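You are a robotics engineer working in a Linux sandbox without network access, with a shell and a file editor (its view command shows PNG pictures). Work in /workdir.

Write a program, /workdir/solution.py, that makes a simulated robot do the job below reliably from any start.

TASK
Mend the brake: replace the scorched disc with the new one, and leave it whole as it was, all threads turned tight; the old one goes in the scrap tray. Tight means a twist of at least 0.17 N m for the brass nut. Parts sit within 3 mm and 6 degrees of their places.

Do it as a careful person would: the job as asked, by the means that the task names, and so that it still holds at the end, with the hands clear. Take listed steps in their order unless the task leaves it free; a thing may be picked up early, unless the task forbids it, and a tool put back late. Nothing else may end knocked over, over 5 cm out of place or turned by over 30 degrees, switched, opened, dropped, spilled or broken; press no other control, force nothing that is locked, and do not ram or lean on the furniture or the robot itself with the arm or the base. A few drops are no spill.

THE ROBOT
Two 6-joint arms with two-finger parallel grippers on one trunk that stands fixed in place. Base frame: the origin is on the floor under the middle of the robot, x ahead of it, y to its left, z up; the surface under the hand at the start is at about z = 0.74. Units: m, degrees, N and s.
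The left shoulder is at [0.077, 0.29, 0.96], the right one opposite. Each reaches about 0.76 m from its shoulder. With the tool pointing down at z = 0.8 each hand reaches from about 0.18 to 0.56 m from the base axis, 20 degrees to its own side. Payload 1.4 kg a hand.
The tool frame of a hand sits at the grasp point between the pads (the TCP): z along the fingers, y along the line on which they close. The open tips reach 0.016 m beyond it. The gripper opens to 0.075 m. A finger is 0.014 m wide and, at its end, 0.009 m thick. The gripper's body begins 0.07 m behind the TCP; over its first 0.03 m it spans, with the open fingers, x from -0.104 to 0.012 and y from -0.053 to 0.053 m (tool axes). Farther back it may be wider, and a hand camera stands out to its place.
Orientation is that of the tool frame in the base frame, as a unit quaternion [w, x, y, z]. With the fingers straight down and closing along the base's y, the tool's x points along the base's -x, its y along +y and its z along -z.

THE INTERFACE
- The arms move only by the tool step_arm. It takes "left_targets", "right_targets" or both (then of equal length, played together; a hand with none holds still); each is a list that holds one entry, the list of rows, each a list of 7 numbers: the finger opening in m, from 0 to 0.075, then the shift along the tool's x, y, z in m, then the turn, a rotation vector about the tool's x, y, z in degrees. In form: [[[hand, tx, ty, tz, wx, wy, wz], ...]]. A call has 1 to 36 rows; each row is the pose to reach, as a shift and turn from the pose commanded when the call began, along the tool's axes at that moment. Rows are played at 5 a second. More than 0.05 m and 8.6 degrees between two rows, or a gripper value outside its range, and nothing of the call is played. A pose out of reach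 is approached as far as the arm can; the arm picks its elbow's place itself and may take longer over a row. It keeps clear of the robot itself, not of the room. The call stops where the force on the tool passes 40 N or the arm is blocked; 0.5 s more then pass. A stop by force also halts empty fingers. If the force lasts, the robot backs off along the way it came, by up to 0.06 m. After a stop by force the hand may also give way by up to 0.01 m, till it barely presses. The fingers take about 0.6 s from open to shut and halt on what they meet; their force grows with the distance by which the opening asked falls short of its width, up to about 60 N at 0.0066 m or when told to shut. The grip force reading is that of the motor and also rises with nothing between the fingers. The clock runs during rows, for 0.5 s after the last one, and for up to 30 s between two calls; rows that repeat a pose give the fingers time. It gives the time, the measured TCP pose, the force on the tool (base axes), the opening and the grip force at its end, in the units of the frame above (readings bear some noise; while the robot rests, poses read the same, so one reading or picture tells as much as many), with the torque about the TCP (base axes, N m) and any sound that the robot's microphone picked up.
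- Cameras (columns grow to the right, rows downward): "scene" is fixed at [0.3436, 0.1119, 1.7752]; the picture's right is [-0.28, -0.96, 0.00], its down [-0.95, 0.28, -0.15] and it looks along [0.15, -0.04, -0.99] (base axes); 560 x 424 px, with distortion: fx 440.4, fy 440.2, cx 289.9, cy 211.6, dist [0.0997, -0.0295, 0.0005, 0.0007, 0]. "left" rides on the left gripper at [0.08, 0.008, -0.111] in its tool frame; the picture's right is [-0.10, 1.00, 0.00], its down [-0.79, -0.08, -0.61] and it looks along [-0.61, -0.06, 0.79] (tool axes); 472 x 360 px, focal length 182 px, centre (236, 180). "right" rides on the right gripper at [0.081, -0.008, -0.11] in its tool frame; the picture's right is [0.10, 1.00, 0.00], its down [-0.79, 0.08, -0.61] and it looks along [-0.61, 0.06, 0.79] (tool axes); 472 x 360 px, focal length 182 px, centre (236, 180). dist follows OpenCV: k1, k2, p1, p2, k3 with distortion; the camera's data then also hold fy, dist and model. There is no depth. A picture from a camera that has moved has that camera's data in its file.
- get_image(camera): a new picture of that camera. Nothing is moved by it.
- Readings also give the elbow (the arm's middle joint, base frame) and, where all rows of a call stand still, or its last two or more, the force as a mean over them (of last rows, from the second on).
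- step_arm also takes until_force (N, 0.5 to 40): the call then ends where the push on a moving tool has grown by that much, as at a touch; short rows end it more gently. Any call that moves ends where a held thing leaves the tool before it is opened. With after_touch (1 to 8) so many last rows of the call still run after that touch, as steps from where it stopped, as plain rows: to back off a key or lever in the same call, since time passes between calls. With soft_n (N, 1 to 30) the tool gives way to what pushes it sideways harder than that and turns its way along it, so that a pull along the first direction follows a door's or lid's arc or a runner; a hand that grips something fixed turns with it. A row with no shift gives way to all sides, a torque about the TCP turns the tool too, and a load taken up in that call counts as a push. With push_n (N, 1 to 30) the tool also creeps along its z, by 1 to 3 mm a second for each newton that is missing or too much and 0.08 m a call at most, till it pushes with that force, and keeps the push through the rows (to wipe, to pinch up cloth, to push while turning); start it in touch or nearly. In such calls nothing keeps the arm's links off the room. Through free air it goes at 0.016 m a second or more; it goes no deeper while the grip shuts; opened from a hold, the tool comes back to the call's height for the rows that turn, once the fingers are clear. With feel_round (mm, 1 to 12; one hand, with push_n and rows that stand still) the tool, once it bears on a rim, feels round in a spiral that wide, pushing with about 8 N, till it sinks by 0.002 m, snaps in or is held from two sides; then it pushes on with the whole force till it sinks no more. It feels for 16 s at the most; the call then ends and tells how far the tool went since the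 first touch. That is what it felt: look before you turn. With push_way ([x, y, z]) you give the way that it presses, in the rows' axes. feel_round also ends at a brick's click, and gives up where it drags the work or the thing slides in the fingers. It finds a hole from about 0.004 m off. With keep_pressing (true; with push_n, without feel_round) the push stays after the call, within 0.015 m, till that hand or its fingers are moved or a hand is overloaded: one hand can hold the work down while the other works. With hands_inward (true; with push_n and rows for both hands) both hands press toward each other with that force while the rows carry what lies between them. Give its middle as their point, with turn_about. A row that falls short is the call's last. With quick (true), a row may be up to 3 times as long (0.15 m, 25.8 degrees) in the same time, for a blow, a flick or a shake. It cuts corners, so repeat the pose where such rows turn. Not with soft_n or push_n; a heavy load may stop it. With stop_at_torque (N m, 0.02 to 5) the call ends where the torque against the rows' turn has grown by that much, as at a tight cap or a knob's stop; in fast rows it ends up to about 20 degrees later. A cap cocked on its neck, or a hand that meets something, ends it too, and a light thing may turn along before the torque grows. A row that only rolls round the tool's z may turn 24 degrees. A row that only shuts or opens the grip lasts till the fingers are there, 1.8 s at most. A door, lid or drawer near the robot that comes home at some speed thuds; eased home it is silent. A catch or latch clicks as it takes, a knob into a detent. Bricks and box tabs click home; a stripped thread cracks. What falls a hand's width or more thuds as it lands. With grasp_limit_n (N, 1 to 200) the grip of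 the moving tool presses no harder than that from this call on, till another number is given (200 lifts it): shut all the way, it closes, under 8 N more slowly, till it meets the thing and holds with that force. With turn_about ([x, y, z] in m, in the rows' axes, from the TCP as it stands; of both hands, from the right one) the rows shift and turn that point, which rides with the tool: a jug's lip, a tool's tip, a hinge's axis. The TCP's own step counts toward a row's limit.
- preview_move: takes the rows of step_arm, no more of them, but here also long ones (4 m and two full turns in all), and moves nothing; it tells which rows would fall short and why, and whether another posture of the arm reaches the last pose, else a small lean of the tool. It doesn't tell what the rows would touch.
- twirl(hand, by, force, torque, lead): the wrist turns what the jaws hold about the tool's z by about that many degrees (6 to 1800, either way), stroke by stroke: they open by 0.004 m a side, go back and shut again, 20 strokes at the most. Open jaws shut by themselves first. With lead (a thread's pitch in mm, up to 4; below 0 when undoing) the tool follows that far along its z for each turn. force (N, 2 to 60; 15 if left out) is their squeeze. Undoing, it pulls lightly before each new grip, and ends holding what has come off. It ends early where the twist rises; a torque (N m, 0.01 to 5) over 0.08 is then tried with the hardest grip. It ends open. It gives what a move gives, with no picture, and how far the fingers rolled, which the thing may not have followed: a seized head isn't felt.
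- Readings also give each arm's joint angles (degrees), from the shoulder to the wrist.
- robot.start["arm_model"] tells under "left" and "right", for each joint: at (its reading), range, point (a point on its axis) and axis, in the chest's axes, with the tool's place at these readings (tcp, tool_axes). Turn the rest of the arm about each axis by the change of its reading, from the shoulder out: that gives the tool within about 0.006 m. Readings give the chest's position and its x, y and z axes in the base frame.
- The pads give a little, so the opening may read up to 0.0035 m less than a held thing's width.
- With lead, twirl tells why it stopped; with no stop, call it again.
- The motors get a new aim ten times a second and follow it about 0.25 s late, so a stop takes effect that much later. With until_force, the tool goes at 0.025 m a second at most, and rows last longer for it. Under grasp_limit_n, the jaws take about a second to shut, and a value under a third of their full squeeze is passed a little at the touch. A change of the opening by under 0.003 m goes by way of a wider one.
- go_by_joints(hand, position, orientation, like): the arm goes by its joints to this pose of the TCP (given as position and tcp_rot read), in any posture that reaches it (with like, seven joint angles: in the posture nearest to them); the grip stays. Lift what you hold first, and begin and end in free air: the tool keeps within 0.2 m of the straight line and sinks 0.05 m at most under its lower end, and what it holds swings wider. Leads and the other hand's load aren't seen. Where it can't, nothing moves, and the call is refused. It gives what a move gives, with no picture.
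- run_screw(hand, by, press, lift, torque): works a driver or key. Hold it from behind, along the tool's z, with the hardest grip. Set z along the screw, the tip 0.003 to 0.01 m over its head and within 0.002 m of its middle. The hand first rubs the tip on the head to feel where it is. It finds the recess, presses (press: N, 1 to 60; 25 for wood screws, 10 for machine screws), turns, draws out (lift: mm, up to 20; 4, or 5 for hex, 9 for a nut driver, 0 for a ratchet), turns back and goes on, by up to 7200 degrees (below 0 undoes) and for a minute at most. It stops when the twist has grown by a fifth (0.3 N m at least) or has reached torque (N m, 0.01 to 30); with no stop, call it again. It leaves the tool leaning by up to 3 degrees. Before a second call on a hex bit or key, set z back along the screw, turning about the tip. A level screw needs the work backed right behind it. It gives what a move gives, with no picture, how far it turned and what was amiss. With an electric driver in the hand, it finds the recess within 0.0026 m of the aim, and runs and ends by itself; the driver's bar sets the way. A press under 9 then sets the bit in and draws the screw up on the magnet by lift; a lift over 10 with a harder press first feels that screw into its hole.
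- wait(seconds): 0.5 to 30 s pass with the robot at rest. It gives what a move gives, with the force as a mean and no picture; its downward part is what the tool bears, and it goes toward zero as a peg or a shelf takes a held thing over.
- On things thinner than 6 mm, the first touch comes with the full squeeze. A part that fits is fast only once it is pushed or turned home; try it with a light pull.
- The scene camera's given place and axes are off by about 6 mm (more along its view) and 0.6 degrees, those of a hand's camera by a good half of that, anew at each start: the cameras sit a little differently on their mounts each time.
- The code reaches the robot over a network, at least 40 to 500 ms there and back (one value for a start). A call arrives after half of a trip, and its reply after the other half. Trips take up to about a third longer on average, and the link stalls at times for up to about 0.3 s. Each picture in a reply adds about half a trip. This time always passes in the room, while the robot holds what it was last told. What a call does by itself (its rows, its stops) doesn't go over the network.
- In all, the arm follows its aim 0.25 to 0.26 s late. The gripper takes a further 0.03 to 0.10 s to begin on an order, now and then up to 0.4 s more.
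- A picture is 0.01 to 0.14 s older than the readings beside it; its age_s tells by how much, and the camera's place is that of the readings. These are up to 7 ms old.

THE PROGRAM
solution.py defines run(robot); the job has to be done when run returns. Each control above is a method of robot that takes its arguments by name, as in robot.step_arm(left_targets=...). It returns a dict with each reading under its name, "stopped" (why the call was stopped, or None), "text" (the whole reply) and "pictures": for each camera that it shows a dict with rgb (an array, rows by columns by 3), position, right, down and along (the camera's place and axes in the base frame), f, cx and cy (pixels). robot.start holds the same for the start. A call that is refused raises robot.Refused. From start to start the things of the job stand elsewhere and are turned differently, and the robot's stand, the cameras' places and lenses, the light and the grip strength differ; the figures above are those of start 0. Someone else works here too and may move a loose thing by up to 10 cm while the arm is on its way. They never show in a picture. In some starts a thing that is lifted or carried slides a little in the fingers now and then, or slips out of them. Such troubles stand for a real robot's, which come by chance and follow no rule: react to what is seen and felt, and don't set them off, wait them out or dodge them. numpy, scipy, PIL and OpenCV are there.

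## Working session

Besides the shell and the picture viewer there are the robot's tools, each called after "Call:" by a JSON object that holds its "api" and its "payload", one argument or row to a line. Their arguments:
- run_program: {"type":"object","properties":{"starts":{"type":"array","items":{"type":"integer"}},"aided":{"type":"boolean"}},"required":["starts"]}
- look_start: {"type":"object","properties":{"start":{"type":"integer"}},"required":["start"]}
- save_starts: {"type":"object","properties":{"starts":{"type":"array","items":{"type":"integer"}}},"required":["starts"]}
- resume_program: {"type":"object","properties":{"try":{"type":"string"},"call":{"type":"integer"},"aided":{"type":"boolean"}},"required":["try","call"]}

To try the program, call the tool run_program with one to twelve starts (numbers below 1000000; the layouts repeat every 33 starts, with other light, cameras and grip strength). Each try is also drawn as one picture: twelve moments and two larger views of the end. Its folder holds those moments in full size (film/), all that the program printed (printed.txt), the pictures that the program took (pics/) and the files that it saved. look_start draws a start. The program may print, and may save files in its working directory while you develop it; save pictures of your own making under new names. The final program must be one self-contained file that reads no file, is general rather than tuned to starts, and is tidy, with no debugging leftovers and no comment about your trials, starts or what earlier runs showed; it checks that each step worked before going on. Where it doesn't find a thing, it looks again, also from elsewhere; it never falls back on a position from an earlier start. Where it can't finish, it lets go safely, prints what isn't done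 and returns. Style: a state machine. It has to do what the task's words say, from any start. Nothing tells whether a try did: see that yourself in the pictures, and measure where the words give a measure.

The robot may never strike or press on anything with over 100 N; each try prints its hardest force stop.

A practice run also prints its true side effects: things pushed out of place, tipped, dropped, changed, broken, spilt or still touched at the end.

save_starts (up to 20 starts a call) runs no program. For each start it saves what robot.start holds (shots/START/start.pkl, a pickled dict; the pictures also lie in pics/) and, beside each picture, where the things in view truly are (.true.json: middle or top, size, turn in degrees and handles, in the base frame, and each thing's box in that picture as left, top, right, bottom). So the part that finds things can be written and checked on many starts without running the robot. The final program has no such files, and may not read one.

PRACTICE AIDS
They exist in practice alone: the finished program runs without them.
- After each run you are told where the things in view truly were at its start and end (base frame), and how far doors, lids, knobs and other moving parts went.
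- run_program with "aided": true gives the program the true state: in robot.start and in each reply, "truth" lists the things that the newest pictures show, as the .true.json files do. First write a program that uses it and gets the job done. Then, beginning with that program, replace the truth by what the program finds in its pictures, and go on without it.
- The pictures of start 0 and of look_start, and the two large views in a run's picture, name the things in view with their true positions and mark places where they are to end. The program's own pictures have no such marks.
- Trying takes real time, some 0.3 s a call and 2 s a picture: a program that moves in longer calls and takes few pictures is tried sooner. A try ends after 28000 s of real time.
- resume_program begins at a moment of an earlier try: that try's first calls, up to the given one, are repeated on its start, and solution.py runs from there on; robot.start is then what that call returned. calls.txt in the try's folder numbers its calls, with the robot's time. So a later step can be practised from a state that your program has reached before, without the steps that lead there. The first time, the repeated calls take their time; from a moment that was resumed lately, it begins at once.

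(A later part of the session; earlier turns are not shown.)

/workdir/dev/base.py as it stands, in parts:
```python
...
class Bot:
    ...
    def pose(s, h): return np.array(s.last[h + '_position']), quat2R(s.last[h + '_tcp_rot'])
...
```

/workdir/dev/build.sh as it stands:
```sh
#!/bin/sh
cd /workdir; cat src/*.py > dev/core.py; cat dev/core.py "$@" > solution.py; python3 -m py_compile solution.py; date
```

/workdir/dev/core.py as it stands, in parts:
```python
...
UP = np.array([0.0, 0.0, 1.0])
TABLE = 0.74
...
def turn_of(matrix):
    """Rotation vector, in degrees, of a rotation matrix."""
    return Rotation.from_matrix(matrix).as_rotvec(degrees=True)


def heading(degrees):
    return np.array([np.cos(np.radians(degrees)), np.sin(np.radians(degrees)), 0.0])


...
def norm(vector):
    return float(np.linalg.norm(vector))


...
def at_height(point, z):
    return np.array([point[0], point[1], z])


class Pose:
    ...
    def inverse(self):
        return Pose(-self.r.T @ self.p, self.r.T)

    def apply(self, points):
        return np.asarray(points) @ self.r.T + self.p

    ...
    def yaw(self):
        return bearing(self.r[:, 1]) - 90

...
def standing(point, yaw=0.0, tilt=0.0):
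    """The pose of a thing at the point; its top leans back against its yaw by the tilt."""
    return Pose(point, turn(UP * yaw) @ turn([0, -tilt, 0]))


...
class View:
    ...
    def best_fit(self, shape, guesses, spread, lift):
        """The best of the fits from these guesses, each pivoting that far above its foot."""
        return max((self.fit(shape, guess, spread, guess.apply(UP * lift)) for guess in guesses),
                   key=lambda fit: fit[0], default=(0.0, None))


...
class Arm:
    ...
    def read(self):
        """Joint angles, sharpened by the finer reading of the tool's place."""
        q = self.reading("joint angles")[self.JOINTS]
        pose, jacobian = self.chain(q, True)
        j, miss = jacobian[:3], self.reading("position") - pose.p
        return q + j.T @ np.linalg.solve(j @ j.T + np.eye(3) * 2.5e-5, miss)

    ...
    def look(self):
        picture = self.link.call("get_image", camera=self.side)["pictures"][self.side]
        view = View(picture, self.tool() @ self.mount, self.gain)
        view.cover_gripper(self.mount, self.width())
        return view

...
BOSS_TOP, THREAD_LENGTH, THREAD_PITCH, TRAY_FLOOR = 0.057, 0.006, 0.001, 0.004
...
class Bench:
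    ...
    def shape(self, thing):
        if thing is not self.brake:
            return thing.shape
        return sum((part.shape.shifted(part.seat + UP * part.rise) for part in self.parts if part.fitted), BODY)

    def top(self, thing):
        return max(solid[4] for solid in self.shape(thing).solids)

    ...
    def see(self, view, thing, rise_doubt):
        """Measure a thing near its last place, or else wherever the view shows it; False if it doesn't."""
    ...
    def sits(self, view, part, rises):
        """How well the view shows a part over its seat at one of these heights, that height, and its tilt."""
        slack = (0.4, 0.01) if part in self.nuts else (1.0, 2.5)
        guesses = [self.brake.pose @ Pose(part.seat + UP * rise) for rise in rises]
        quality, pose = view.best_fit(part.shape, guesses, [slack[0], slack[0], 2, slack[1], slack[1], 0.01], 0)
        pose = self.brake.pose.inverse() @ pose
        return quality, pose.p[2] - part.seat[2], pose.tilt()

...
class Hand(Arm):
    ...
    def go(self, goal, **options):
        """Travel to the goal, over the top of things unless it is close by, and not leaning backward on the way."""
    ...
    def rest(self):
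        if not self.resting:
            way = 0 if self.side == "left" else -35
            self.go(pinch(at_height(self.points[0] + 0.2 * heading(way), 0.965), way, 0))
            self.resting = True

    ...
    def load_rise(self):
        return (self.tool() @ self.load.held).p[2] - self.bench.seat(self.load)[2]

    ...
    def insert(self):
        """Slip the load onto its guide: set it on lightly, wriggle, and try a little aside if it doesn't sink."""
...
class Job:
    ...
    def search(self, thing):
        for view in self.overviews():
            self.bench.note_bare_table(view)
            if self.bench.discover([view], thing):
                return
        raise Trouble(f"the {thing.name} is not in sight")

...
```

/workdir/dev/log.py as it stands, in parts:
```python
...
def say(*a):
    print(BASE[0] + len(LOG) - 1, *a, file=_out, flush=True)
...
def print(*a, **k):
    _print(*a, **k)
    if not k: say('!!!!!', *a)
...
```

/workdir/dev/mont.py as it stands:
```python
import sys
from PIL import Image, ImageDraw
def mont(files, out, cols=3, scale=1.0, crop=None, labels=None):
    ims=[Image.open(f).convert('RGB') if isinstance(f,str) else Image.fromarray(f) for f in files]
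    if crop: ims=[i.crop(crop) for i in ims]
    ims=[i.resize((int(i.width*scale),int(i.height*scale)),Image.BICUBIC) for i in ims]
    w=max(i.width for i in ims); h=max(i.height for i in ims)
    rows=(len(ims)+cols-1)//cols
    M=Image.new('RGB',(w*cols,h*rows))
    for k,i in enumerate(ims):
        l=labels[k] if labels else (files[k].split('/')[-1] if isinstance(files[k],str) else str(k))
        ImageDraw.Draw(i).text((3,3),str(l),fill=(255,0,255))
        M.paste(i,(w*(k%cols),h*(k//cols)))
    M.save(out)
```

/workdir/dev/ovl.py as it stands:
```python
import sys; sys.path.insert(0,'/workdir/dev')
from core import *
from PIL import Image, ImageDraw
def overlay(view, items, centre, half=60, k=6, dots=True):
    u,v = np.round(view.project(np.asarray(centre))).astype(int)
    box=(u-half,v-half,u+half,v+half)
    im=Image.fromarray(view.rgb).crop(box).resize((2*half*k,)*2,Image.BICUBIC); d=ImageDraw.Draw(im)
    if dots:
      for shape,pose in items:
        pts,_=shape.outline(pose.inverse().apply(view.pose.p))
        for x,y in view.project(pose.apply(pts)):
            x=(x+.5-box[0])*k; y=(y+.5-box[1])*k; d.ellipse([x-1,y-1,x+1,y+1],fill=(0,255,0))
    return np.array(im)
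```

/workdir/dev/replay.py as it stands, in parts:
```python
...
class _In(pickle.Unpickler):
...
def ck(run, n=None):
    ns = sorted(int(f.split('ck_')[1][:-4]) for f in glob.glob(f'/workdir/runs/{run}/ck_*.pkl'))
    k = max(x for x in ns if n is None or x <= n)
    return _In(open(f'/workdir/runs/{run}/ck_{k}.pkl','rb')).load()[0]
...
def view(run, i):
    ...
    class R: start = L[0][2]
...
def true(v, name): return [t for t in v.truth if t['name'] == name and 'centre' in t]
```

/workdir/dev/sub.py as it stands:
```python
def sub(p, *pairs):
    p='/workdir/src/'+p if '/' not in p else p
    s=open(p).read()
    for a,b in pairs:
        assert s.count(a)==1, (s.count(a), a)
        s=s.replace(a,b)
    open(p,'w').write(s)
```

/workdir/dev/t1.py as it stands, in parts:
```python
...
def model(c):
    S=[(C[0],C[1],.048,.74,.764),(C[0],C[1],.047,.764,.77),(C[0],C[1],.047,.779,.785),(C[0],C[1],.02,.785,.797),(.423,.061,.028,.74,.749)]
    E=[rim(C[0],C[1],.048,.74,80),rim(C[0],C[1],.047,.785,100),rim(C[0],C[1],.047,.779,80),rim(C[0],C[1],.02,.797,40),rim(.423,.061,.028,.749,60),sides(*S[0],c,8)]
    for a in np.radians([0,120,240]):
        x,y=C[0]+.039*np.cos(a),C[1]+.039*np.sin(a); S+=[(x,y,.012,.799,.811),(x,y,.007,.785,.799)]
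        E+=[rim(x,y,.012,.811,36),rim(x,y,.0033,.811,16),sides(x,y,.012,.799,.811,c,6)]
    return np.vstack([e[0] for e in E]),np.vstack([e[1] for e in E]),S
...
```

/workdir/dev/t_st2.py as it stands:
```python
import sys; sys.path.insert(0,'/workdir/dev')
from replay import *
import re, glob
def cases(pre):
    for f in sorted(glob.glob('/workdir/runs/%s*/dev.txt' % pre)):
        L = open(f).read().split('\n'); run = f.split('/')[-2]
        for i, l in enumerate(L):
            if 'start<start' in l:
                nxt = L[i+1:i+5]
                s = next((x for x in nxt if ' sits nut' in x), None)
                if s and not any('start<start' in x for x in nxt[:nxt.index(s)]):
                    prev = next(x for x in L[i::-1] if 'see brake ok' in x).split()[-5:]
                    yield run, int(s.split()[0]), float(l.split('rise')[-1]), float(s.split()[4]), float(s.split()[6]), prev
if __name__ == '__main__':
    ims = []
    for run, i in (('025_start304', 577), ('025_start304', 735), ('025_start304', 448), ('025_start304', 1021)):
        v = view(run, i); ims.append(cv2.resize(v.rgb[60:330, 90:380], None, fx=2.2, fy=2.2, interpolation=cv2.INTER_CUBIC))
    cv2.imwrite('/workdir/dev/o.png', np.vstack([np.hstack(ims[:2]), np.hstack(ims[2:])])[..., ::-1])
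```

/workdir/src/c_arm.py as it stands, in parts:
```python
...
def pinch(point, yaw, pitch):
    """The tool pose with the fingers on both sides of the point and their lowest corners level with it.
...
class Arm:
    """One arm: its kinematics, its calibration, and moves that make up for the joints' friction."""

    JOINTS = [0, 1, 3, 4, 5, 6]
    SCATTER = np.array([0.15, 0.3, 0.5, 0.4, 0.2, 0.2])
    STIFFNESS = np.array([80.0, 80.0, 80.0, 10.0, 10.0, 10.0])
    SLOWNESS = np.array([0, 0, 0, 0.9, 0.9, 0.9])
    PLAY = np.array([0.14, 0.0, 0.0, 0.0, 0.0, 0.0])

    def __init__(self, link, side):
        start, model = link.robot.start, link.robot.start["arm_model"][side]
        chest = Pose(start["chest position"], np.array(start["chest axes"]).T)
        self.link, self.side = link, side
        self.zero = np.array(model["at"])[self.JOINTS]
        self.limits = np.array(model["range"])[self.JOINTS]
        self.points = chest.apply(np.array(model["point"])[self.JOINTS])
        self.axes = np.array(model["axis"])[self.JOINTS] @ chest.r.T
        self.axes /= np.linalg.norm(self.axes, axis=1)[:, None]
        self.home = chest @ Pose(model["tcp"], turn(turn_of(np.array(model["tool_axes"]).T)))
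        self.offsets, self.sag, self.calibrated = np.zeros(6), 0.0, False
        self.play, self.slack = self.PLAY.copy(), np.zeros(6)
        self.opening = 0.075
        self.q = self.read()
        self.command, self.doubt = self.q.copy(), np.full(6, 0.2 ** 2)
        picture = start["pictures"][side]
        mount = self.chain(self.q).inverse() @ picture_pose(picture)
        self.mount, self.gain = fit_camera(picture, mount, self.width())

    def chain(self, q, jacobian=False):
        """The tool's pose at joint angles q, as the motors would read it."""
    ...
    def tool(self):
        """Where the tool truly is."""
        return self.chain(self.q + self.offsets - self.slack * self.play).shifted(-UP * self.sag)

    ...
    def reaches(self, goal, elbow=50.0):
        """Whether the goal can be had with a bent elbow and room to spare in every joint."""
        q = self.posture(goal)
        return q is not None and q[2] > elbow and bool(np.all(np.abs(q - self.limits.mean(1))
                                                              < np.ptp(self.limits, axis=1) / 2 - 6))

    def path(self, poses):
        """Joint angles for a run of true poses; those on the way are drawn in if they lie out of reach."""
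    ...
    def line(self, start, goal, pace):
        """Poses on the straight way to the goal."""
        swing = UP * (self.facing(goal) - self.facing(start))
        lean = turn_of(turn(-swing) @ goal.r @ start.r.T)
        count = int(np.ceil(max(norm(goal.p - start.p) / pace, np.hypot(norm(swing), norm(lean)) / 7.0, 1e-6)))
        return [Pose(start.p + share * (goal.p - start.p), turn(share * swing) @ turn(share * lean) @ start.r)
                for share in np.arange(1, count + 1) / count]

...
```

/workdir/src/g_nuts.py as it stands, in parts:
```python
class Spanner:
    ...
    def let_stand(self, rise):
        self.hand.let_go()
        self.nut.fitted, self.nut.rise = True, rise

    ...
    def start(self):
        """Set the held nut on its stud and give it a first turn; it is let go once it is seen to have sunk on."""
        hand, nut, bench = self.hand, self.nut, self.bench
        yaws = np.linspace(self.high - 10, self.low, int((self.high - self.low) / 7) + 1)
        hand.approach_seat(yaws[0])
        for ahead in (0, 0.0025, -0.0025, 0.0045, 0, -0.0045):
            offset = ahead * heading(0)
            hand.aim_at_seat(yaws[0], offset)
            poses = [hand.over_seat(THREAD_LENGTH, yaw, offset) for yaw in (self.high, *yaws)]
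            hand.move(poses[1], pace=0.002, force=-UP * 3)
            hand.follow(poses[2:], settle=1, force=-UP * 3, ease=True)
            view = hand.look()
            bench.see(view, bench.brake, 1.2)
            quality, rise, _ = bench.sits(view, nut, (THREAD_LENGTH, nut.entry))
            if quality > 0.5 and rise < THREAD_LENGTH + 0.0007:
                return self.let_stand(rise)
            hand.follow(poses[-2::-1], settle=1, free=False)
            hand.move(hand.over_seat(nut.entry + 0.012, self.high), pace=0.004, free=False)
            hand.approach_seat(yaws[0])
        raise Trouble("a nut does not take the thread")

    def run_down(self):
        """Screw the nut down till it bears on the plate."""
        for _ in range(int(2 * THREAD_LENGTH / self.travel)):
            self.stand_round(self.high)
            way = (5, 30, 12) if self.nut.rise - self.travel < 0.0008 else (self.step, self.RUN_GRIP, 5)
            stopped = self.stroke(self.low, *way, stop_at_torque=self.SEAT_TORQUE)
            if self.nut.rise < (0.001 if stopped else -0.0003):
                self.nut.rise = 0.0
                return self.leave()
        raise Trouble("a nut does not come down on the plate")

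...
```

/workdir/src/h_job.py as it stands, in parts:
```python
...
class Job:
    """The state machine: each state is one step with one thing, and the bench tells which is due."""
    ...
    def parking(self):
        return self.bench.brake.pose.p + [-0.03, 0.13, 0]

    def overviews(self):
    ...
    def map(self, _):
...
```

View /workdir/dev/o.png

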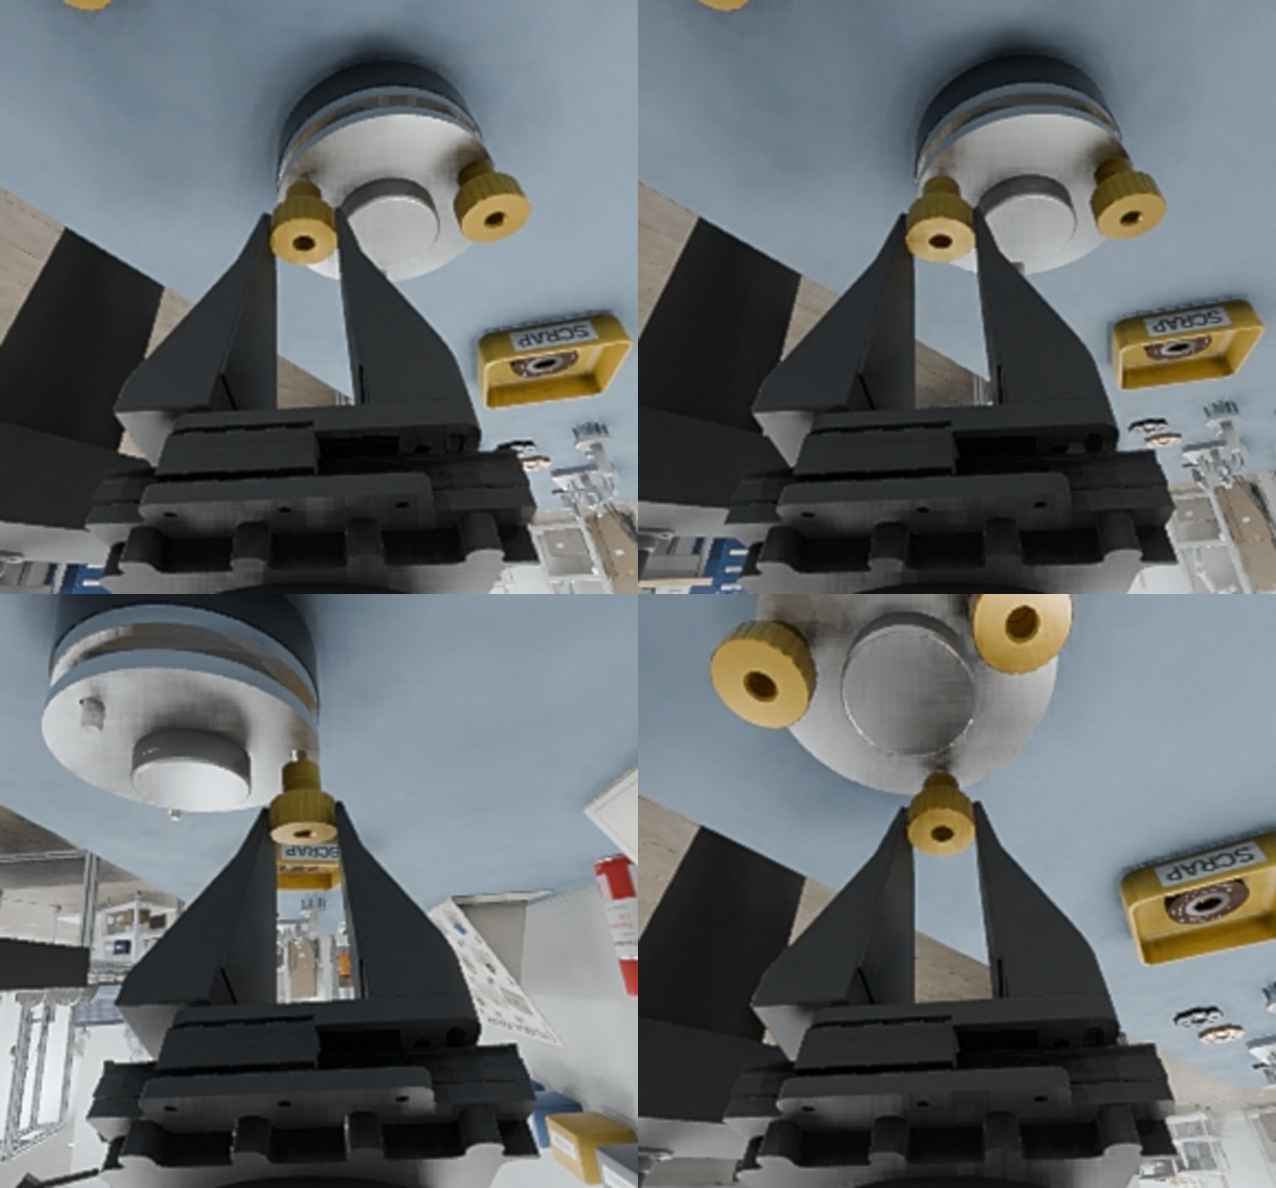

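```bash
cd /workdir; cat > dev/t_st3.py <<'E'
import sys, re, glob, numpy as np
for f in sorted(glob.glob('/workdir/runs/025*/dev.txt')):
    L = open(f).read().split('\n'); out = []; cur = None
    for i, l in enumerate(L):
        if '=====' in l:
            if cur and cur[1]: out.append('%s %+.1f(%+.1f)' % (cur[0][:3], np.median([a-b for a,b in cur[1][-5:]]), np.median([a-b for a,b in cur[1][:4]])))
            cur = (l.split()[2], []) if l.split()[2] in ('unscrew', 'run_down') else None
        if cur and ' sits nut' in l: cur[1].append((float(l.split()[6]), float(l.split()[-1])))
    print(f.split('/')[-2], ' | '.join(out))
E
python3 dev/t_st3.py; cat > dev/t_st4.py <<'E'
from t_st2 import *
for run, i, lr, q, sr, prev in cases('025'):
    if run[-3:] in ('307','308','309', '301') and 0: continue
    v = view(run, i); job = ck(run, i); b = job.bench
    nut = next(n for n in b.nuts[::-1] if not n.fitted)
    z = max(t['centre'][2] for t in true(v, 'brass nut'))
    p0 = standing(np.array([float(x) for x in prev[:3]])/1000, float(prev[3][1:]))
    res = []
    for fitted, spread in ((False, [4,4,1.2,.5,.5,3]), (True, [4,4,1.2,.5,.5,3]), (False, [4,4,3,.1,.1,0.3]), (False, [4,4,3,1.5,1.5,3])):
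        nut.fitted, nut.rise = fitted, 0.0055
        qq, b.brake.pose = v.best_fit(b.shape(b.brake), [p0], spread, b.top(b.brake))
        s = b.sits(v, nut, (0.006, 0.008))
        res.append('q%.2f r%4.1f y%4.1f' % (s[0], s[1]*1000, b.brake.pose.yaw()-p0.yaw()))
    print(run[-3:], i, 'z%.0f' % (z*1000), 'lr', lr, ' | '.join(res))
E
cd dev; export OMP_NUM_THREADS=1; python3 t_st4.py
```

```text
025_start300 uns -0.1(+0.0) | uns -0.2(-0.2) | uns -0.1(-0.1) | run +0.0(+0.0) | run -0.2(-0.2) | run -0.2(-0.1)
025_start301 uns +0.0(-0.1) | uns +0.0(-0.1) | uns +0.0(-0.1) | run +0.1(+0.0) | run +0.0(+0.0) | run +0.1(+0.1) | run -0.1(-0.1) | run +0.0(+0.0)
025_start302 uns +0.0(-0.1) | uns -0.1(-0.1)
025_start303 uns +0.0(-0.0) | uns -0.1(-0.2) | uns -0.2(-0.1) | run +0.0(-0.0) | run -0.3(-0.3) | run -0.1(-0.0)
025_start304 uns +0.0(-0.1) | uns -0.2(-0.1) | uns +0.0(-0.1) | run +0.0(-0.0) | run +1.4(+1.4) | run -0.2(-0.2) | run -0.1(-0.2)
025_start305 uns +0.0(+0.0) | uns -0.1(-0.1) | uns +0.0(-0.1) | run +0.1(+0.0) | run -0.4(-0.3) | run +0.0(+0.0)
025_start306 uns +0.0(-0.1) | uns +0.0(-0.1) | uns -0.2(-0.2) | run +0.0(+0.0) | run -0.4(-0.5) | run +0.0(+0.0)
025_start307 uns +0.0(-0.1) | uns -0.1(-0.1) | uns +0.0(-0.1) | run +0.0(+0.0) | run -0.3(-0.3) | run +0.0(+0.1)
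025_start308 uns +0.0(-0.0) | uns -0.1(-0.2) | uns +0.0(-0.1) | run +0.1(+0.0) | run -0.4(-0.3) | run +0.0(+0.0)
025_start309 uns +0.0(-0.0) | uns +0.0(-0.1) | uns -0.1(-0.2) | run +0.0(+0.0) | run -0.4(-0.5) | run -0.1(+0.0)
300 486 z804 lr 4.8 q0.83 r 5.7 y 1.5 | q0.84 r 5.5 y 1.1 | q0.85 r 5.2 y 0.2 | q0.83 r 5.7 y 1.6
300 654 z806 lr 8.8 q0.51 r12.6 y-5.4 | q0.22 r 5.1 y-5.5 | q0.64 r 6.6 y 0.0 | q0.22 r 6.1 y-5.1
300 740 z804 lr 6.1 q0.76 r 5.9 y 1.1 | q0.75 r 5.9 y 1.2 | q0.75 r 6.1 y 0.9 | q0.75 r 6.0 y 1.1
301 390 z804 lr 4.6 q0.89 r 5.6 y-1.4 | q0.90 r 5.5 y-1.8 | q0.87 r 5.9 y-0.1 | q0.89 r 5.7 y-1.3
301 507 z804 lr 5.7 q0.79 r 5.5 y-0.3 | q0.79 r 5.5 y-0.4 | q0.81 r 5.5 y 0.0 | q0.79 r 5.2 y-0.4
301 579 z804 lr 6.8 q0.80 r 5.5 y 0.5 | q0.80 r 5.5 y 0.6 | q0.81 r 5.6 y 0.4 | q0.79 r 5.4 y 0.5
303 448 z804 lr 5.0 q0.85 r 5.7 y-1.8 | q0.85 r 5.5 y-2.2 | q0.81 r 6.0 y-0.1 | q0.85 r 5.8 y-1.8
303 536 z804 lr 5.9 q0.22 r 5.8 y-5.3 | q0.21 r 6.0 y-5.4 | q0.77 r 6.8 y 0.1 | q0.26 r 5.9 y-5.2
303 548 z805 lr 8.3 q0.40 r10.4 y-0.2 | q0.40 r10.6 y-0.3 | q0.42 r 8.9 y 0.1 | q0.39 r10.5 y-0.3
303 560 z804 lr 6.1 q0.77 r 6.9 y 0.1 | q0.82 r 5.8 y 1.3 | q0.82 r 7.1 y 0.1 | q0.76 r 7.0 y-0.0
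303 572 z806 lr 8.3 q0.26 r 6.2 y 0.4 | q0.27 r 5.8 y 0.7 | q0.26 r 6.6 y 0.2 | q0.27 r 6.3 y 0.3
303 584 z804 lr 5.2 q0.82 r 6.7 y-0.4 | q0.85 r 5.6 y 0.6 | q0.85 r 6.5 y 0.0 | q0.79 r 7.0 y-0.8
303 688 z804 lr 6.3 q0.84 r 5.7 y-0.7 | q0.84 r 5.6 y-0.7 | q0.84 r 5.8 y-0.4 | q0.83 r 5.7 y-0.7
304 448 z804 lr 5.3 q0.82 r 5.7 y-1.1 | q0.83 r 5.5 y-1.3 | q0.82 r 5.7 y-0.1 | q0.82 r 5.6 y-1.1
304 577 z804 lr 5.7 q0.70 r 7.0 y-0.5 | q0.76 r 5.7 y 0.5 | q0.78 r 6.6 y 0.1 | q0.68 r 7.3 y-0.7
304 591 z804 lr 6.1 q0.69 r 7.3 y-0.7 | q0.75 r 5.7 y 0.6 | q0.76 r 6.8 y 0.0 | q0.66 r 7.6 y-0.9
304 601 z804 lr 5.7 q0.66 r 7.0 y-0.2 | q0.72 r 5.6 y 0.9 | q0.72 r 7.0 y 0.1 | q0.63 r 7.4 y-0.5
304 614 z806 lr 8.4 q0.28 r 5.8 y-0.0 | q0.28 r 5.6 y 0.1 | q0.27 r 5.5 y 0.2 | q0.29 r 6.0 y-0.1
304 627 z804 lr 5.3 q0.72 r 6.9 y 0.1 | q0.77 r 5.8 y 1.0 | q0.76 r 7.1 y 0.1 | q0.70 r 7.2 y-0.2
304 638 z804 lr 5.4 q0.70 r 7.1 y 0.0 | q0.77 r 5.9 y 1.1 | q0.77 r 7.1 y 0.2 | q0.68 r 7.3 y-0.2
304 674 z804 lr 6.1 q0.71 r 6.9 y-0.1 | q0.75 r 5.7 y 0.8 | q0.75 r 6.9 y 0.1 | q0.69 r 7.2 y-0.4
304 686 z804 lr 7.4 q0.20 r 6.3 y-4.1 | q0.73 r 5.7 y 1.0 | q0.73 r 7.4 y 0.1 | q0.29 r 5.9 y-4.8
304 700 z804 lr 5.5 q0.72 r 6.9 y-0.2 | q0.76 r 5.7 y 0.7 | q0.77 r 6.7 y 0.2 | q0.70 r 7.1 y-0.4
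304 712 z806 lr 8.0 q0.22 r 6.7 y-0.2 | q0.21 r 6.6 y-0.3 | q0.23 r 6.4 y 0.2 | q0.20 r 6.6 y-0.5
304 723 z804 lr 5.5 q0.75 r 6.9 y-0.2 | q0.78 r 5.8 y 0.8 | q0.79 r 6.7 y 0.2 | q0.72 r 7.1 y-0.3
304 735 z806 lr 8.1 q0.56 r 5.9 y-0.1 | q0.58 r 5.8 y 0.1 | q0.57 r 5.8 y 0.2 | q0.56 r 6.0 y-0.3
304 826 z804 lr 6.7 q0.66 r 7.0 y-0.6 | q0.71 r 5.7 y 0.3 | q0.74 r 6.5 y 0.1 | q0.64 r 7.4 y-0.8
304 838 z806 lr 8.9 q0.59 r 8.8 y-0.3 | q0.22 r 5.6 y-4.0 | q0.66 r 8.8 y 0.1 | q0.22 r 7.5 y-4.4
304 852 z804 lr 5.6 q0.68 r 6.9 y-0.3 | q0.71 r 5.6 y 0.6 | q0.72 r 6.6 y 0.1 | q0.66 r 7.1 y-0.4
304 865 z806 lr 7.9 q0.27 r12.2 y-0.0 | q0.20 r 4.6 y-0.2 | q0.32 r12.4 y 0.2 | q0.19 r 4.5 y-0.2
304 878 z804 lr 5.3 q0.76 r 7.2 y-0.1 | q0.80 r 5.8 y 1.1 | q0.81 r 7.1 y 0.2 | q0.73 r 7.3 y-0.2
304 892 z804 lr 6.5 q0.75 r 7.5 y 0.2 | q0.80 r 5.7 y 1.5 | q0.79 r 7.5 y 0.3 | q0.74 r 7.7 y-0.0
304 924 z804 lr 6.0 q0.70 r 6.9 y-0.7 | q0.75 r 5.6 y 0.3 | q0.77 r 6.2 y 0.0 | q0.31 r 4.9 y-5.2
304 938 z806 lr 8.4 q0.53 r12.6 y-0.2 | q0.54 r12.5 y-0.2 | q0.51 r12.2 y 0.1 | q0.53 r12.8 y-0.4
304 949 z805 lr 6.6 q0.54 r 6.5 y-0.2 | q0.54 r 6.2 y 0.2 | q0.50 r 6.6 y 0.1 | q0.34 r 4.3 y-4.9
304 1021 z804 lr 5.9 q0.76 r 5.9 y 0.0 | q0.75 r 5.6 y-0.0 | q0.77 r 6.0 y 0.1 | q0.75 r 5.8 y-0.0
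305 508 z804 lr 5.5 q0.85 r 5.6 y 0.6 | q0.85 r 5.5 y 0.5 | q0.86 r 5.4 y 0.1 | q0.85 r 5.6 y 0.6
305 621 z804 lr 6.4 q0.70 r 6.4 y-0.2 | q0.74 r 5.6 y 0.4 | q0.76 r 6.3 y 0.0 | q0.69 r 6.5 y-0.3
305 689 z804 lr 5.7 q0.87 r 5.8 y 0.3 | q0.87 r 5.6 y 0.2 | q0.86 r 6.1 y 0.3 | q0.87 r 5.8 y 0.2
306 401 z804 lr 4.5 q0.63 r 7.6 y 2.4 | q0.71 r 5.5 y-1.1 | q0.70 r 5.4 y-0.0 | q0.45 r12.2 y 2.0
306 477 z804 lr 5.8 q0.64 r 6.3 y 0.0 | q0.68 r 5.6 y 0.8 | q0.66 r 7.0 y 0.1 | q0.61 r 6.3 y-0.2
306 574 z804 lr 5.4 q0.75 r 6.0 y-0.3 | q0.75 r 5.7 y-0.3 | q0.76 r 6.0 y-0.2 | q0.75 r 5.9 y-0.3
307 369 z804 lr 5.5 q0.66 r 5.1 y 0.0 | q0.66 r 5.6 y 0.6 | q0.66 r 4.9 y 0.0 | q0.41 r 9.2 y-0.3
307 438 z804 lr 5.3 q0.67 r 6.1 y-0.2 | q0.67 r 5.6 y 0.3 | q0.67 r 6.0 y 0.0 | q0.66 r 6.2 y-0.2
307 507 z804 lr 5.8 q0.73 r 5.7 y-0.1 | q0.73 r 5.6 y 0.0 | q0.73 r 5.7 y-0.0 | q0.73 r 5.7 y-0.1
308 415 z804 lr 5.5 q0.64 r 5.2 y-1.7 | q0.65 r 5.4 y-1.4 | q0.62 r 5.7 y-0.0 | q0.64 r 5.3 y-1.5
308 496 z804 lr 6.1 q0.20 r 6.3 y-5.3 | q0.75 r 5.5 y 0.6 | q0.74 r 6.5 y 0.1 | q0.25 r 5.1 y-5.5
308 564 z804 lr 6.4 q0.71 r 5.7 y-0.1 | q0.72 r 5.5 y-0.1 | q0.72 r 5.7 y 0.0 | q0.71 r 5.6 y-0.2
309 411 z804 lr 5.1 q0.72 r 5.2 y-1.8 | q0.72 r 5.5 y-1.4 | q0.73 r 5.9 y-0.0 | q0.71 r 5.2 y-1.9
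309 474 z804 lr 5.8 q0.75 r 6.6 y-1.4 | q0.77 r 5.6 y-0.4 | q0.76 r 5.8 y-0.3 | q0.25 r 5.9 y-6.3
309 547 z804 lr 6.3 q0.81 r 5.9 y-0.2 | q0.80 r 5.7 y-0.2 | q0.80 r 5.9 y-0.1 | q0.81 r 5.9 y-0.2
```

```bash
cd /workdir/dev; python3 - <<'E'
from sub import sub
sub('g_nuts.py', ('''        for ahead in (0, 0.0025, -0.0025, 0.0045, 0, -0.0045):
''', '''        for ahead in (0, 0, 0.0025, -0.0025, 0.004, -0.004):
'''), ('''            view = hand.look()
            bench.see(view, bench.brake, 1.2)
            quality, rise, _ = bench.sits(view, nut, (THREAD_LENGTH, nut.entry))
            if quality > 0.5 and rise < THREAD_LENGTH + 0.0007:
                return self.let_stand(rise)
''', '''            if hand.load_rise() < nut.entry - 0.0004 and self.looks_started():
                return self.let_stand(THREAD_LENGTH - self.travel)
'''), ('''        """Set the held nut on its stud and give it a first turn; it is let go once it is seen to have sunk on."""
        hand, nut, bench = self.hand, self.nut, self.bench
''', '''        """Set the held nut on its stud and give it a first turn; it is let go once it is felt and seen to be on."""
        hand, nut = self.hand, self.nut
'''), ('''    def run_down(self):
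''', '''    def looks_started(self):
        """Whether a picture fits the brake with the held nut on its thread."""
        view, nut, bench = self.hand.look(), self.nut, self.bench
        nut.fitted, nut.rise = True, THREAD_LENGTH - self.travel
        bench.see(view, bench.brake, 1.2)
        nut.fitted = False
        quality, rise, _ = bench.sits(view, nut, (THREAD_LENGTH, nut.entry))
        return quality > 0.5 and rise < THREAD_LENGTH + 0.0007

    def run_down(self):
'''))
E
cd ..; for s in 300 303 305 306 308; do grep "=====" runs/025_start$s/dev.txt | awk '{printf "%s:%s ", $1, $3}'; echo; done; echo; for s in 300 301 303 304 305 306 307 308 309; do echo -n "$s: "; grep -E "tighten<tighten|stand_round<tighten|=====" runs/025_start$s/dev.txt | awk '/===== tighten/{printf " | "; n=0} /tighten<tighten/{for(i=1;i<=NF;i++) if($i=="Mz") printf "%s ", $(i+1)}'; echo; done
```

```text
-1:calibrate 21:map 29:unscrew 107:unscrew 175:unscrew 263:take_off 283:take_off 301:scrap 317:hunt 325:stand_up 344:scrap 358:hunt 366:scrap 385:fit 408:fit 438:fit 463:start 487:run_down 562:start 578:hunt 586:stand_up 607:hunt 615:stand_up 633:start 660:hunt 668:run_down 718:start 741:run_down 799:tighten 813:tighten 823:tighten 837:inspect 839:finish 
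-1:calibrate 17:map 25:unscrew 91:unscrew 155:unscrew 238:take_off 259:take_off 279:scrap 298:fit 356:fit 359:hunt 375:fit 400:fit 426:start 449:run_down 514:start 585:run_down 665:start 689:run_down 734:tighten 745:tighten 755:tighten 766:inspect 768:finish 
-1:calibrate 17:map 25:unscrew 120:unscrew 185:unscrew 313:take_off 333:take_off 351:scrap 370:scrap 406:fit 434:fit 458:fit 484:start 509:run_down 597:start 622:run_down 664:start 690:run_down 758:tighten 771:tighten 783:tighten 795:inspect 797:finish 
-1:calibrate 17:map 25:unscrew 90:unscrew 155:unscrew 222:take_off 241:take_off 261:scrap 282:fit 328:fit 354:fit 379:start 402:run_down 456:start 478:run_down 529:start 543:hunt 551:start 575:run_down 617:tighten 631:tighten 644:tighten 655:inspect 657:finish 
-1:calibrate 17:map 25:unscrew 89:unscrew 153:unscrew 227:take_off 246:take_off 266:scrap 288:fit 320:fit 369:fit 394:start 416:run_down 474:start 497:run_down 544:start 565:run_down 610:tighten 621:tighten 633:tighten 645:inspect 647:finish 

300:  | 0.06 0.19 0.28 0.26 0.36  | 0.02 0.29  | 0.07 0.2 0.28 0.28 0.32 0.39 
301:  | 0.08 0.17 0.17 0.24 0.26 0.3 0.31 0.36  | 0.07 0.21 0.25 0.37  | 0.06 0.14 0.17 0.23 0.29 0.33 
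303:  | 0.04 0.32  | 0.02 0.39  | 0.04 0.28 0.37 
304:  | 0.02 0.2 0.22 0.33  | 0.01 0.21 0.26 0.34  | 0.04 0.27 0.25 0.22 0.28 0.34 
305:  | 0.07 0.2 0.21 0.27 0.34  | 0.03 0.22 0.29 0.35  | 0.05 0.23 0.31 0.35 
306:  | 0.04 0.14 0.19 0.26 0.28 0.31  | 0.08 0.3 0.36  | 0.05 0.2 0.32 
307:  | 0.04 0.3 0.42  | 0.05 0.28 0.36  | 0.04 0.2 0.32 
308:  | 0.02 0.28 0.36  | 0.05 0.26 0.31 0.38  | 0.05 0.21 0.3 0.32 
309:  | 0.05 0.26 0.29 0.39  | 0.03 0.25 0.27 0.27 0.32  | 0.02 0.11 0.17 0.22 0.28 0.29 
```

```bash
cd /workdir/dev; python3 - <<'E'
from sub import sub
sub('c_arm.py', ('''        self.limits = np.array(model["range"])[self.JOINTS]
''', '''        self.limits = np.array(model["range"])[self.JOINTS].clip(self.FOLDED[:, :1], self.FOLDED[:, 1:])
'''), ('''    PLAY = np.array([0.14, 0.0, 0.0, 0.0, 0.0, 0.0])
''', '''    PLAY = np.array([0.14, 0.0, 0.0, 0.0, 0.0, 0.0])
    FOLDED = np.array([[-180, 180], [-20, 180], [0, 163], [-180, 180], [0, 180], [-180, 180]])
'''))
sub('h_job.py', ('''        return self.bench.brake.pose.p + [-0.03, 0.13, 0]
''', '''        """A place beside the brake, within easy reach and well back from the table's edge."""
        x, y, _ = self.bench.brake.pose.p
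        return np.array([min(x + 0.02, 0.52), y + 0.13, TABLE])
'''))
E
cat > x_prev.py <<'E'

def main(robot):
    job = Job(robot); job.right.rest(); rng = np.random.default_rng(0)
    for h in (job.left, job.right):
        sgn = 1 if h is job.left else -1
        if h is job.right: job.left.rest()
        h.go(pinch(np.array([.40, .2*sgn, .9]), 0, 16))
        for k in range(260 if sgn > 0 else 80):
            while 1:
                r, az, sw, pt = rng.uniform(.24, .42), sgn*rng.uniform(-65, 25), rng.uniform(-100, 100), rng.choice([-40, -20, 0, 16, 32, 40, 48, 48])
                T = pinch(at_height(h.points[0] + r*heading(az), rng.choice([.744, .78, .83, .94])), az+sw, pt)
                if T.p[0] > .27 and h.reaches(T, 28): break
            try: run = h.path(h.line(h.tool(), T, .05))
            except Trouble: continue
            origin = h.chain(h.command).inverse()
            rows = [[.075, *map(float, (origin @ h.chain(q)).p), *map(float, turn_of((origin @ h.chain(q)).r))] for q in run][-36:]
            try: text = robot.preview_move(**{h.side + '_targets': [rows]})['text']
            except robot.Refused as e: text = 'REFUSED ' + str(e)
            say('P', h.side, np.round([r*100, az, sw, pt, T.p[2]*100]), np.round(run[-1]), len(rows), text.replace('\n', ' | ')[:260])
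E
cd ..; dev/build.sh dev/log.py dev/x_prev.py
```

```text
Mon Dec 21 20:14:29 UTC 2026
```

Call:
{"api": "run_program", "payload": {
  "starts": [309],
  "aided": true
}}

```text
start 309: the program ran to its end; ended at 73 s after 344 calls; force stops 0; side effects: none; picture: runs/026_start309/film.png
truly, at the start (base frame, m): new disc middle [0.465, 0.043, 0.744], turned -37.0 degrees; end plate middle [0.405, 0.16, 0.788], turned -90.0 degrees; brass nut middle [0.444, 0.16, 0.798], turned -90.0 degrees; brass nut middle [0.386, 0.194, 0.798], turned -90.0 degrees; brass nut middle [0.386, 0.126, 0.798], turned -90.0 degrees; scrap tray top [0.512, -0.101, 0.744], turned -88.0 degrees; brake body middle [0.405, 0.16, 0.767], turned -90.0 degrees; scrap tray middle [0.512, -0.101, 0.754], turned -88.0 degrees; brake leaflet middle [0.707, 0.139, 0.873], turned -87.0 degrees; steel cycloid disc middle [0.334, -0.399, 0.744], turned -55.0 degrees; output flange middle [0.435, -0.38, 0.769], turned -80.0 degrees
truly, at the end (base frame, m): new disc middle [0.465, 0.043, 0.744], turned -37.0 degrees; end plate middle [0.405, 0.16, 0.788], turned -90.0 degrees; brass nut middle [0.444, 0.16, 0.798], turned -90.0 degrees; brass nut middle [0.386, 0.194, 0.798], turned -90.0 degrees; brass nut middle [0.386, 0.126, 0.798], turned -90.0 degrees; scrap tray top [0.512, -0.101, 0.744], turned -88.0 degrees; scrap tray middle [0.512, -0.101, 0.754], turned -88.0 degrees; output flange middle [0.435, -0.38, 0.769], turned -80.0 degrees; steel cycloid disc middle [0.334, -0.399, 0.744], turned -55.0 degrees; brake body middle [0.405, 0.16, 0.767], turned -90.0 degrees; eccentric cam middle [0.425, -0.45, 0.744], turned 20.0 degrees; reducer cover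 middle [0.54, -0.47, 0.75], turned -86.0 degrees; bronze cycloid disc middle [0.335, -0.499, 0.744], turned -75.0 degrees; eccentric cam middle [0.425, -0.51, 0.744], turned -50.0 degrees
```

```bash
cd /workdir; f=runs/026_start309/dev.txt; grep -c " P " $f; grep " P " $f | head -2 | cut -c1-300; grep " P " $f | grep -i "short\|refused" | wc -l;  grep " P " $f | grep -i "short\|refused" | sed 's/  */ /g' | cut -c1-260 | head -30
```

```text
340
2 P left [ 35. -41. -92. -40.  76.] [ 64.  53.  98.  45. 127. -63.] 21 every row is in reach
2 P left [39. 17. 21. 48. 85.] [-10.   9. 140. -13. 111.  20.] 8 every row is in reach
7
2 P left [ 39. -53. 73. 48. 85.] [ 68. 30. 104. 45. 138. 88.] 6 left hand would fall short: row 6 (row 6: the arm would meet the robot's body; short by 0.017 m and 3.0 degrees; no clear posture reaches the last pose from here; it does with the tool turned by [
2 P left [ 30. -31. 39. 40. 80.] [ 44. 8. 150. -5. 120. 44.] 4 left hand would fall short: row 4 (row 4: the arm would meet the robot's body; short by 0.025 m and 4.0 degrees; no clear posture reaches the last pose from here; it does with the tool turned by [-
2 P left [ 36. -45. 33. 40. 76.] [ 54. 25. 139. -17. 115. 34.] 5 left hand would fall short: row 5 (row 5: the arm would meet the robot's body; short by 0.024 m and 3.0 degrees; no clear posture reaches the last pose from here; it does with the tool turned by 
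2 P left [ 30. -43. 82. 40. 76.] [ 58. 30. 126. 30. 130. 99.] 7 left hand would fall short: row 6, 7 (row 6: the arm would meet the robot's body; short by 0.023 m and 5.0 degrees; no clear posture reaches the last pose from here; it does with the tool turned b
4 P right [ 28. 24. -51. 48. 85.] [ 45. -2. 146. 17. 135. 64.] 7 right hand would fall short: row 7 (row 7: the arm would meet the robot's body; short by 0.004 m and 1.0 degrees; no clear posture reaches the last pose from here; it does with the tool turned by
4 P right [42. 60. 84. 0. 80.] [ 66. 43. 89. 49. 90. -78.] 21 right hand would fall short: row 21 (row 21: the arm would meet the robot's body; short by 0.012 m and 6.0 degrees; no clear posture reaches the last pose from here; it does with the tool turned by 
4 P right [ 30. 41. -38. 16. 76.] [ 42. 23. 132. 12. 100. 38.] 5 right hand would fall short: row 5 (row 5: the arm would meet the robot's body; short by 0.015 m and 0.0 degrees; no clear posture reaches the last pose from here; it does with the tool turned by
```

```bash
cd /workdir; cat > dev/t_prev.py <<'E'
import sys; sys.path.insert(0,'/workdir/dev')
from replay import *
import re
job = ck('025_start309'); R = []
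for l in open('/workdir/runs/026_start309/dev.txt'):
    if ' P ' not in l: continue
    side = l.split()[2]; h = getattr(job, side)
    r, az, sw, pt, z = map(float, re.search(r'\[(.*?)\]', l)[1].split())
    T = pinch(at_height(h.points[0] + r/100*heading(az), z/100 - .016), az+sw, pt)
    w = T.apply(-0.2*UP); c = T.apply(h.mount.p); w2 = T.apply([0.05,0,-0.2])
    R.append((norm(w[:2]), w[0], norm(c[:2]), norm(w2[:2]), 'short' in l, side[0], r, az, sw, pt, z, np.round(w,2)))
for x in sorted(R)[:22]: print(*[round(v,3) if isinstance(v,float) else v for v in x])
print([ (round(x[0],3), round(x[1],3)) for x in R if x[4]])
E
python3 dev/t_prev.py
```

```text
0.16 0.146 0.162 0.138 True l 39.0 -53.0 73.0 48.0 85.0 [ 0.15 -0.07  0.98]
0.173 0.173 0.163 0.144 True l 30.0 -43.0 82.0 40.0 76.0 [0.17 0.01 0.91]
0.176 0.168 0.179 0.151 False l 39.0 -49.0 70.0 48.0 96.0 [ 0.17 -0.05  1.09]
0.195 0.181 0.194 0.165 True l 36.0 -45.0 33.0 40.0 76.0 [0.18 0.07 0.91]
0.199 0.193 0.194 0.16 False r 34.0 39.0 -56.0 40.0 76.0 [ 0.19 -0.05  0.91]
0.203 0.201 0.21 0.173 False r 33.0 34.0 -67.0 48.0 85.0 [ 0.2  -0.03  0.98]
0.206 0.205 0.198 0.172 False r 38.0 44.0 -65.0 40.0 85.0 [0.21 0.01 1.  ]
0.209 0.174 0.222 0.175 True r 28.0 24.0 -51.0 48.0 85.0 [ 0.17 -0.11  0.98]
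0.217 0.177 0.228 0.205 False l 36.0 -45.0 15.0 48.0 96.0 [0.18 0.12 1.09]
0.221 0.182 0.219 0.188 True l 30.0 -31.0 39.0 40.0 80.0 [0.18 0.13 0.95]
0.231 0.212 0.246 0.214 False r 41.0 46.0 -13.0 48.0 76.0 [ 0.21 -0.09  0.89]
0.231 0.201 0.242 0.226 False l 39.0 -50.0 4.0 48.0 96.0 [0.2  0.12 1.09]
0.232 0.23 0.21 0.201 False r 31.0 37.0 -84.0 32.0 96.0 [ 0.23 -0.03  1.13]
0.233 0.231 0.323 0.257 False l 35.0 -41.0 -92.0 -40.0 76.0 [ 0.23 -0.03  0.91]
0.236 0.218 0.234 0.221 False r 41.0 46.0 -83.0 48.0 85.0 [0.22 0.09 0.98]
0.237 0.237 0.324 0.271 False l 34.0 -48.0 -85.0 -20.0 96.0 [ 0.24 -0.01  1.15]
0.239 0.22 0.192 0.195 False l 30.0 -43.0 45.0 16.0 80.0 [0.22 0.09 0.99]
0.24 0.234 0.237 0.205 False l 41.0 -41.0 32.0 40.0 96.0 [0.23 0.05 1.11]
0.243 0.241 0.234 0.206 False l 38.0 -36.0 59.0 40.0 76.0 [0.24 0.02 0.91]
0.243 0.214 0.255 0.209 False r 31.0 20.0 -50.0 48.0 80.0 [ 0.21 -0.11  0.93]
0.244 0.205 0.257 0.215 False l 34.0 -27.0 32.0 48.0 85.0 [0.21 0.13 0.98]
0.25 0.245 0.2 0.21 False l 41.0 -54.0 73.0 16.0 76.0 [ 0.24 -0.05  0.95]
[(0.16, np.float64(0.146)), (0.221, np.float64(0.182)), (0.195, np.float64(0.181)), (0.173, np.float64(0.173)), (0.209, np.float64(0.174)), (0.277, np.float64(0.27)), (0.251, np.float64(0.227))]
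```

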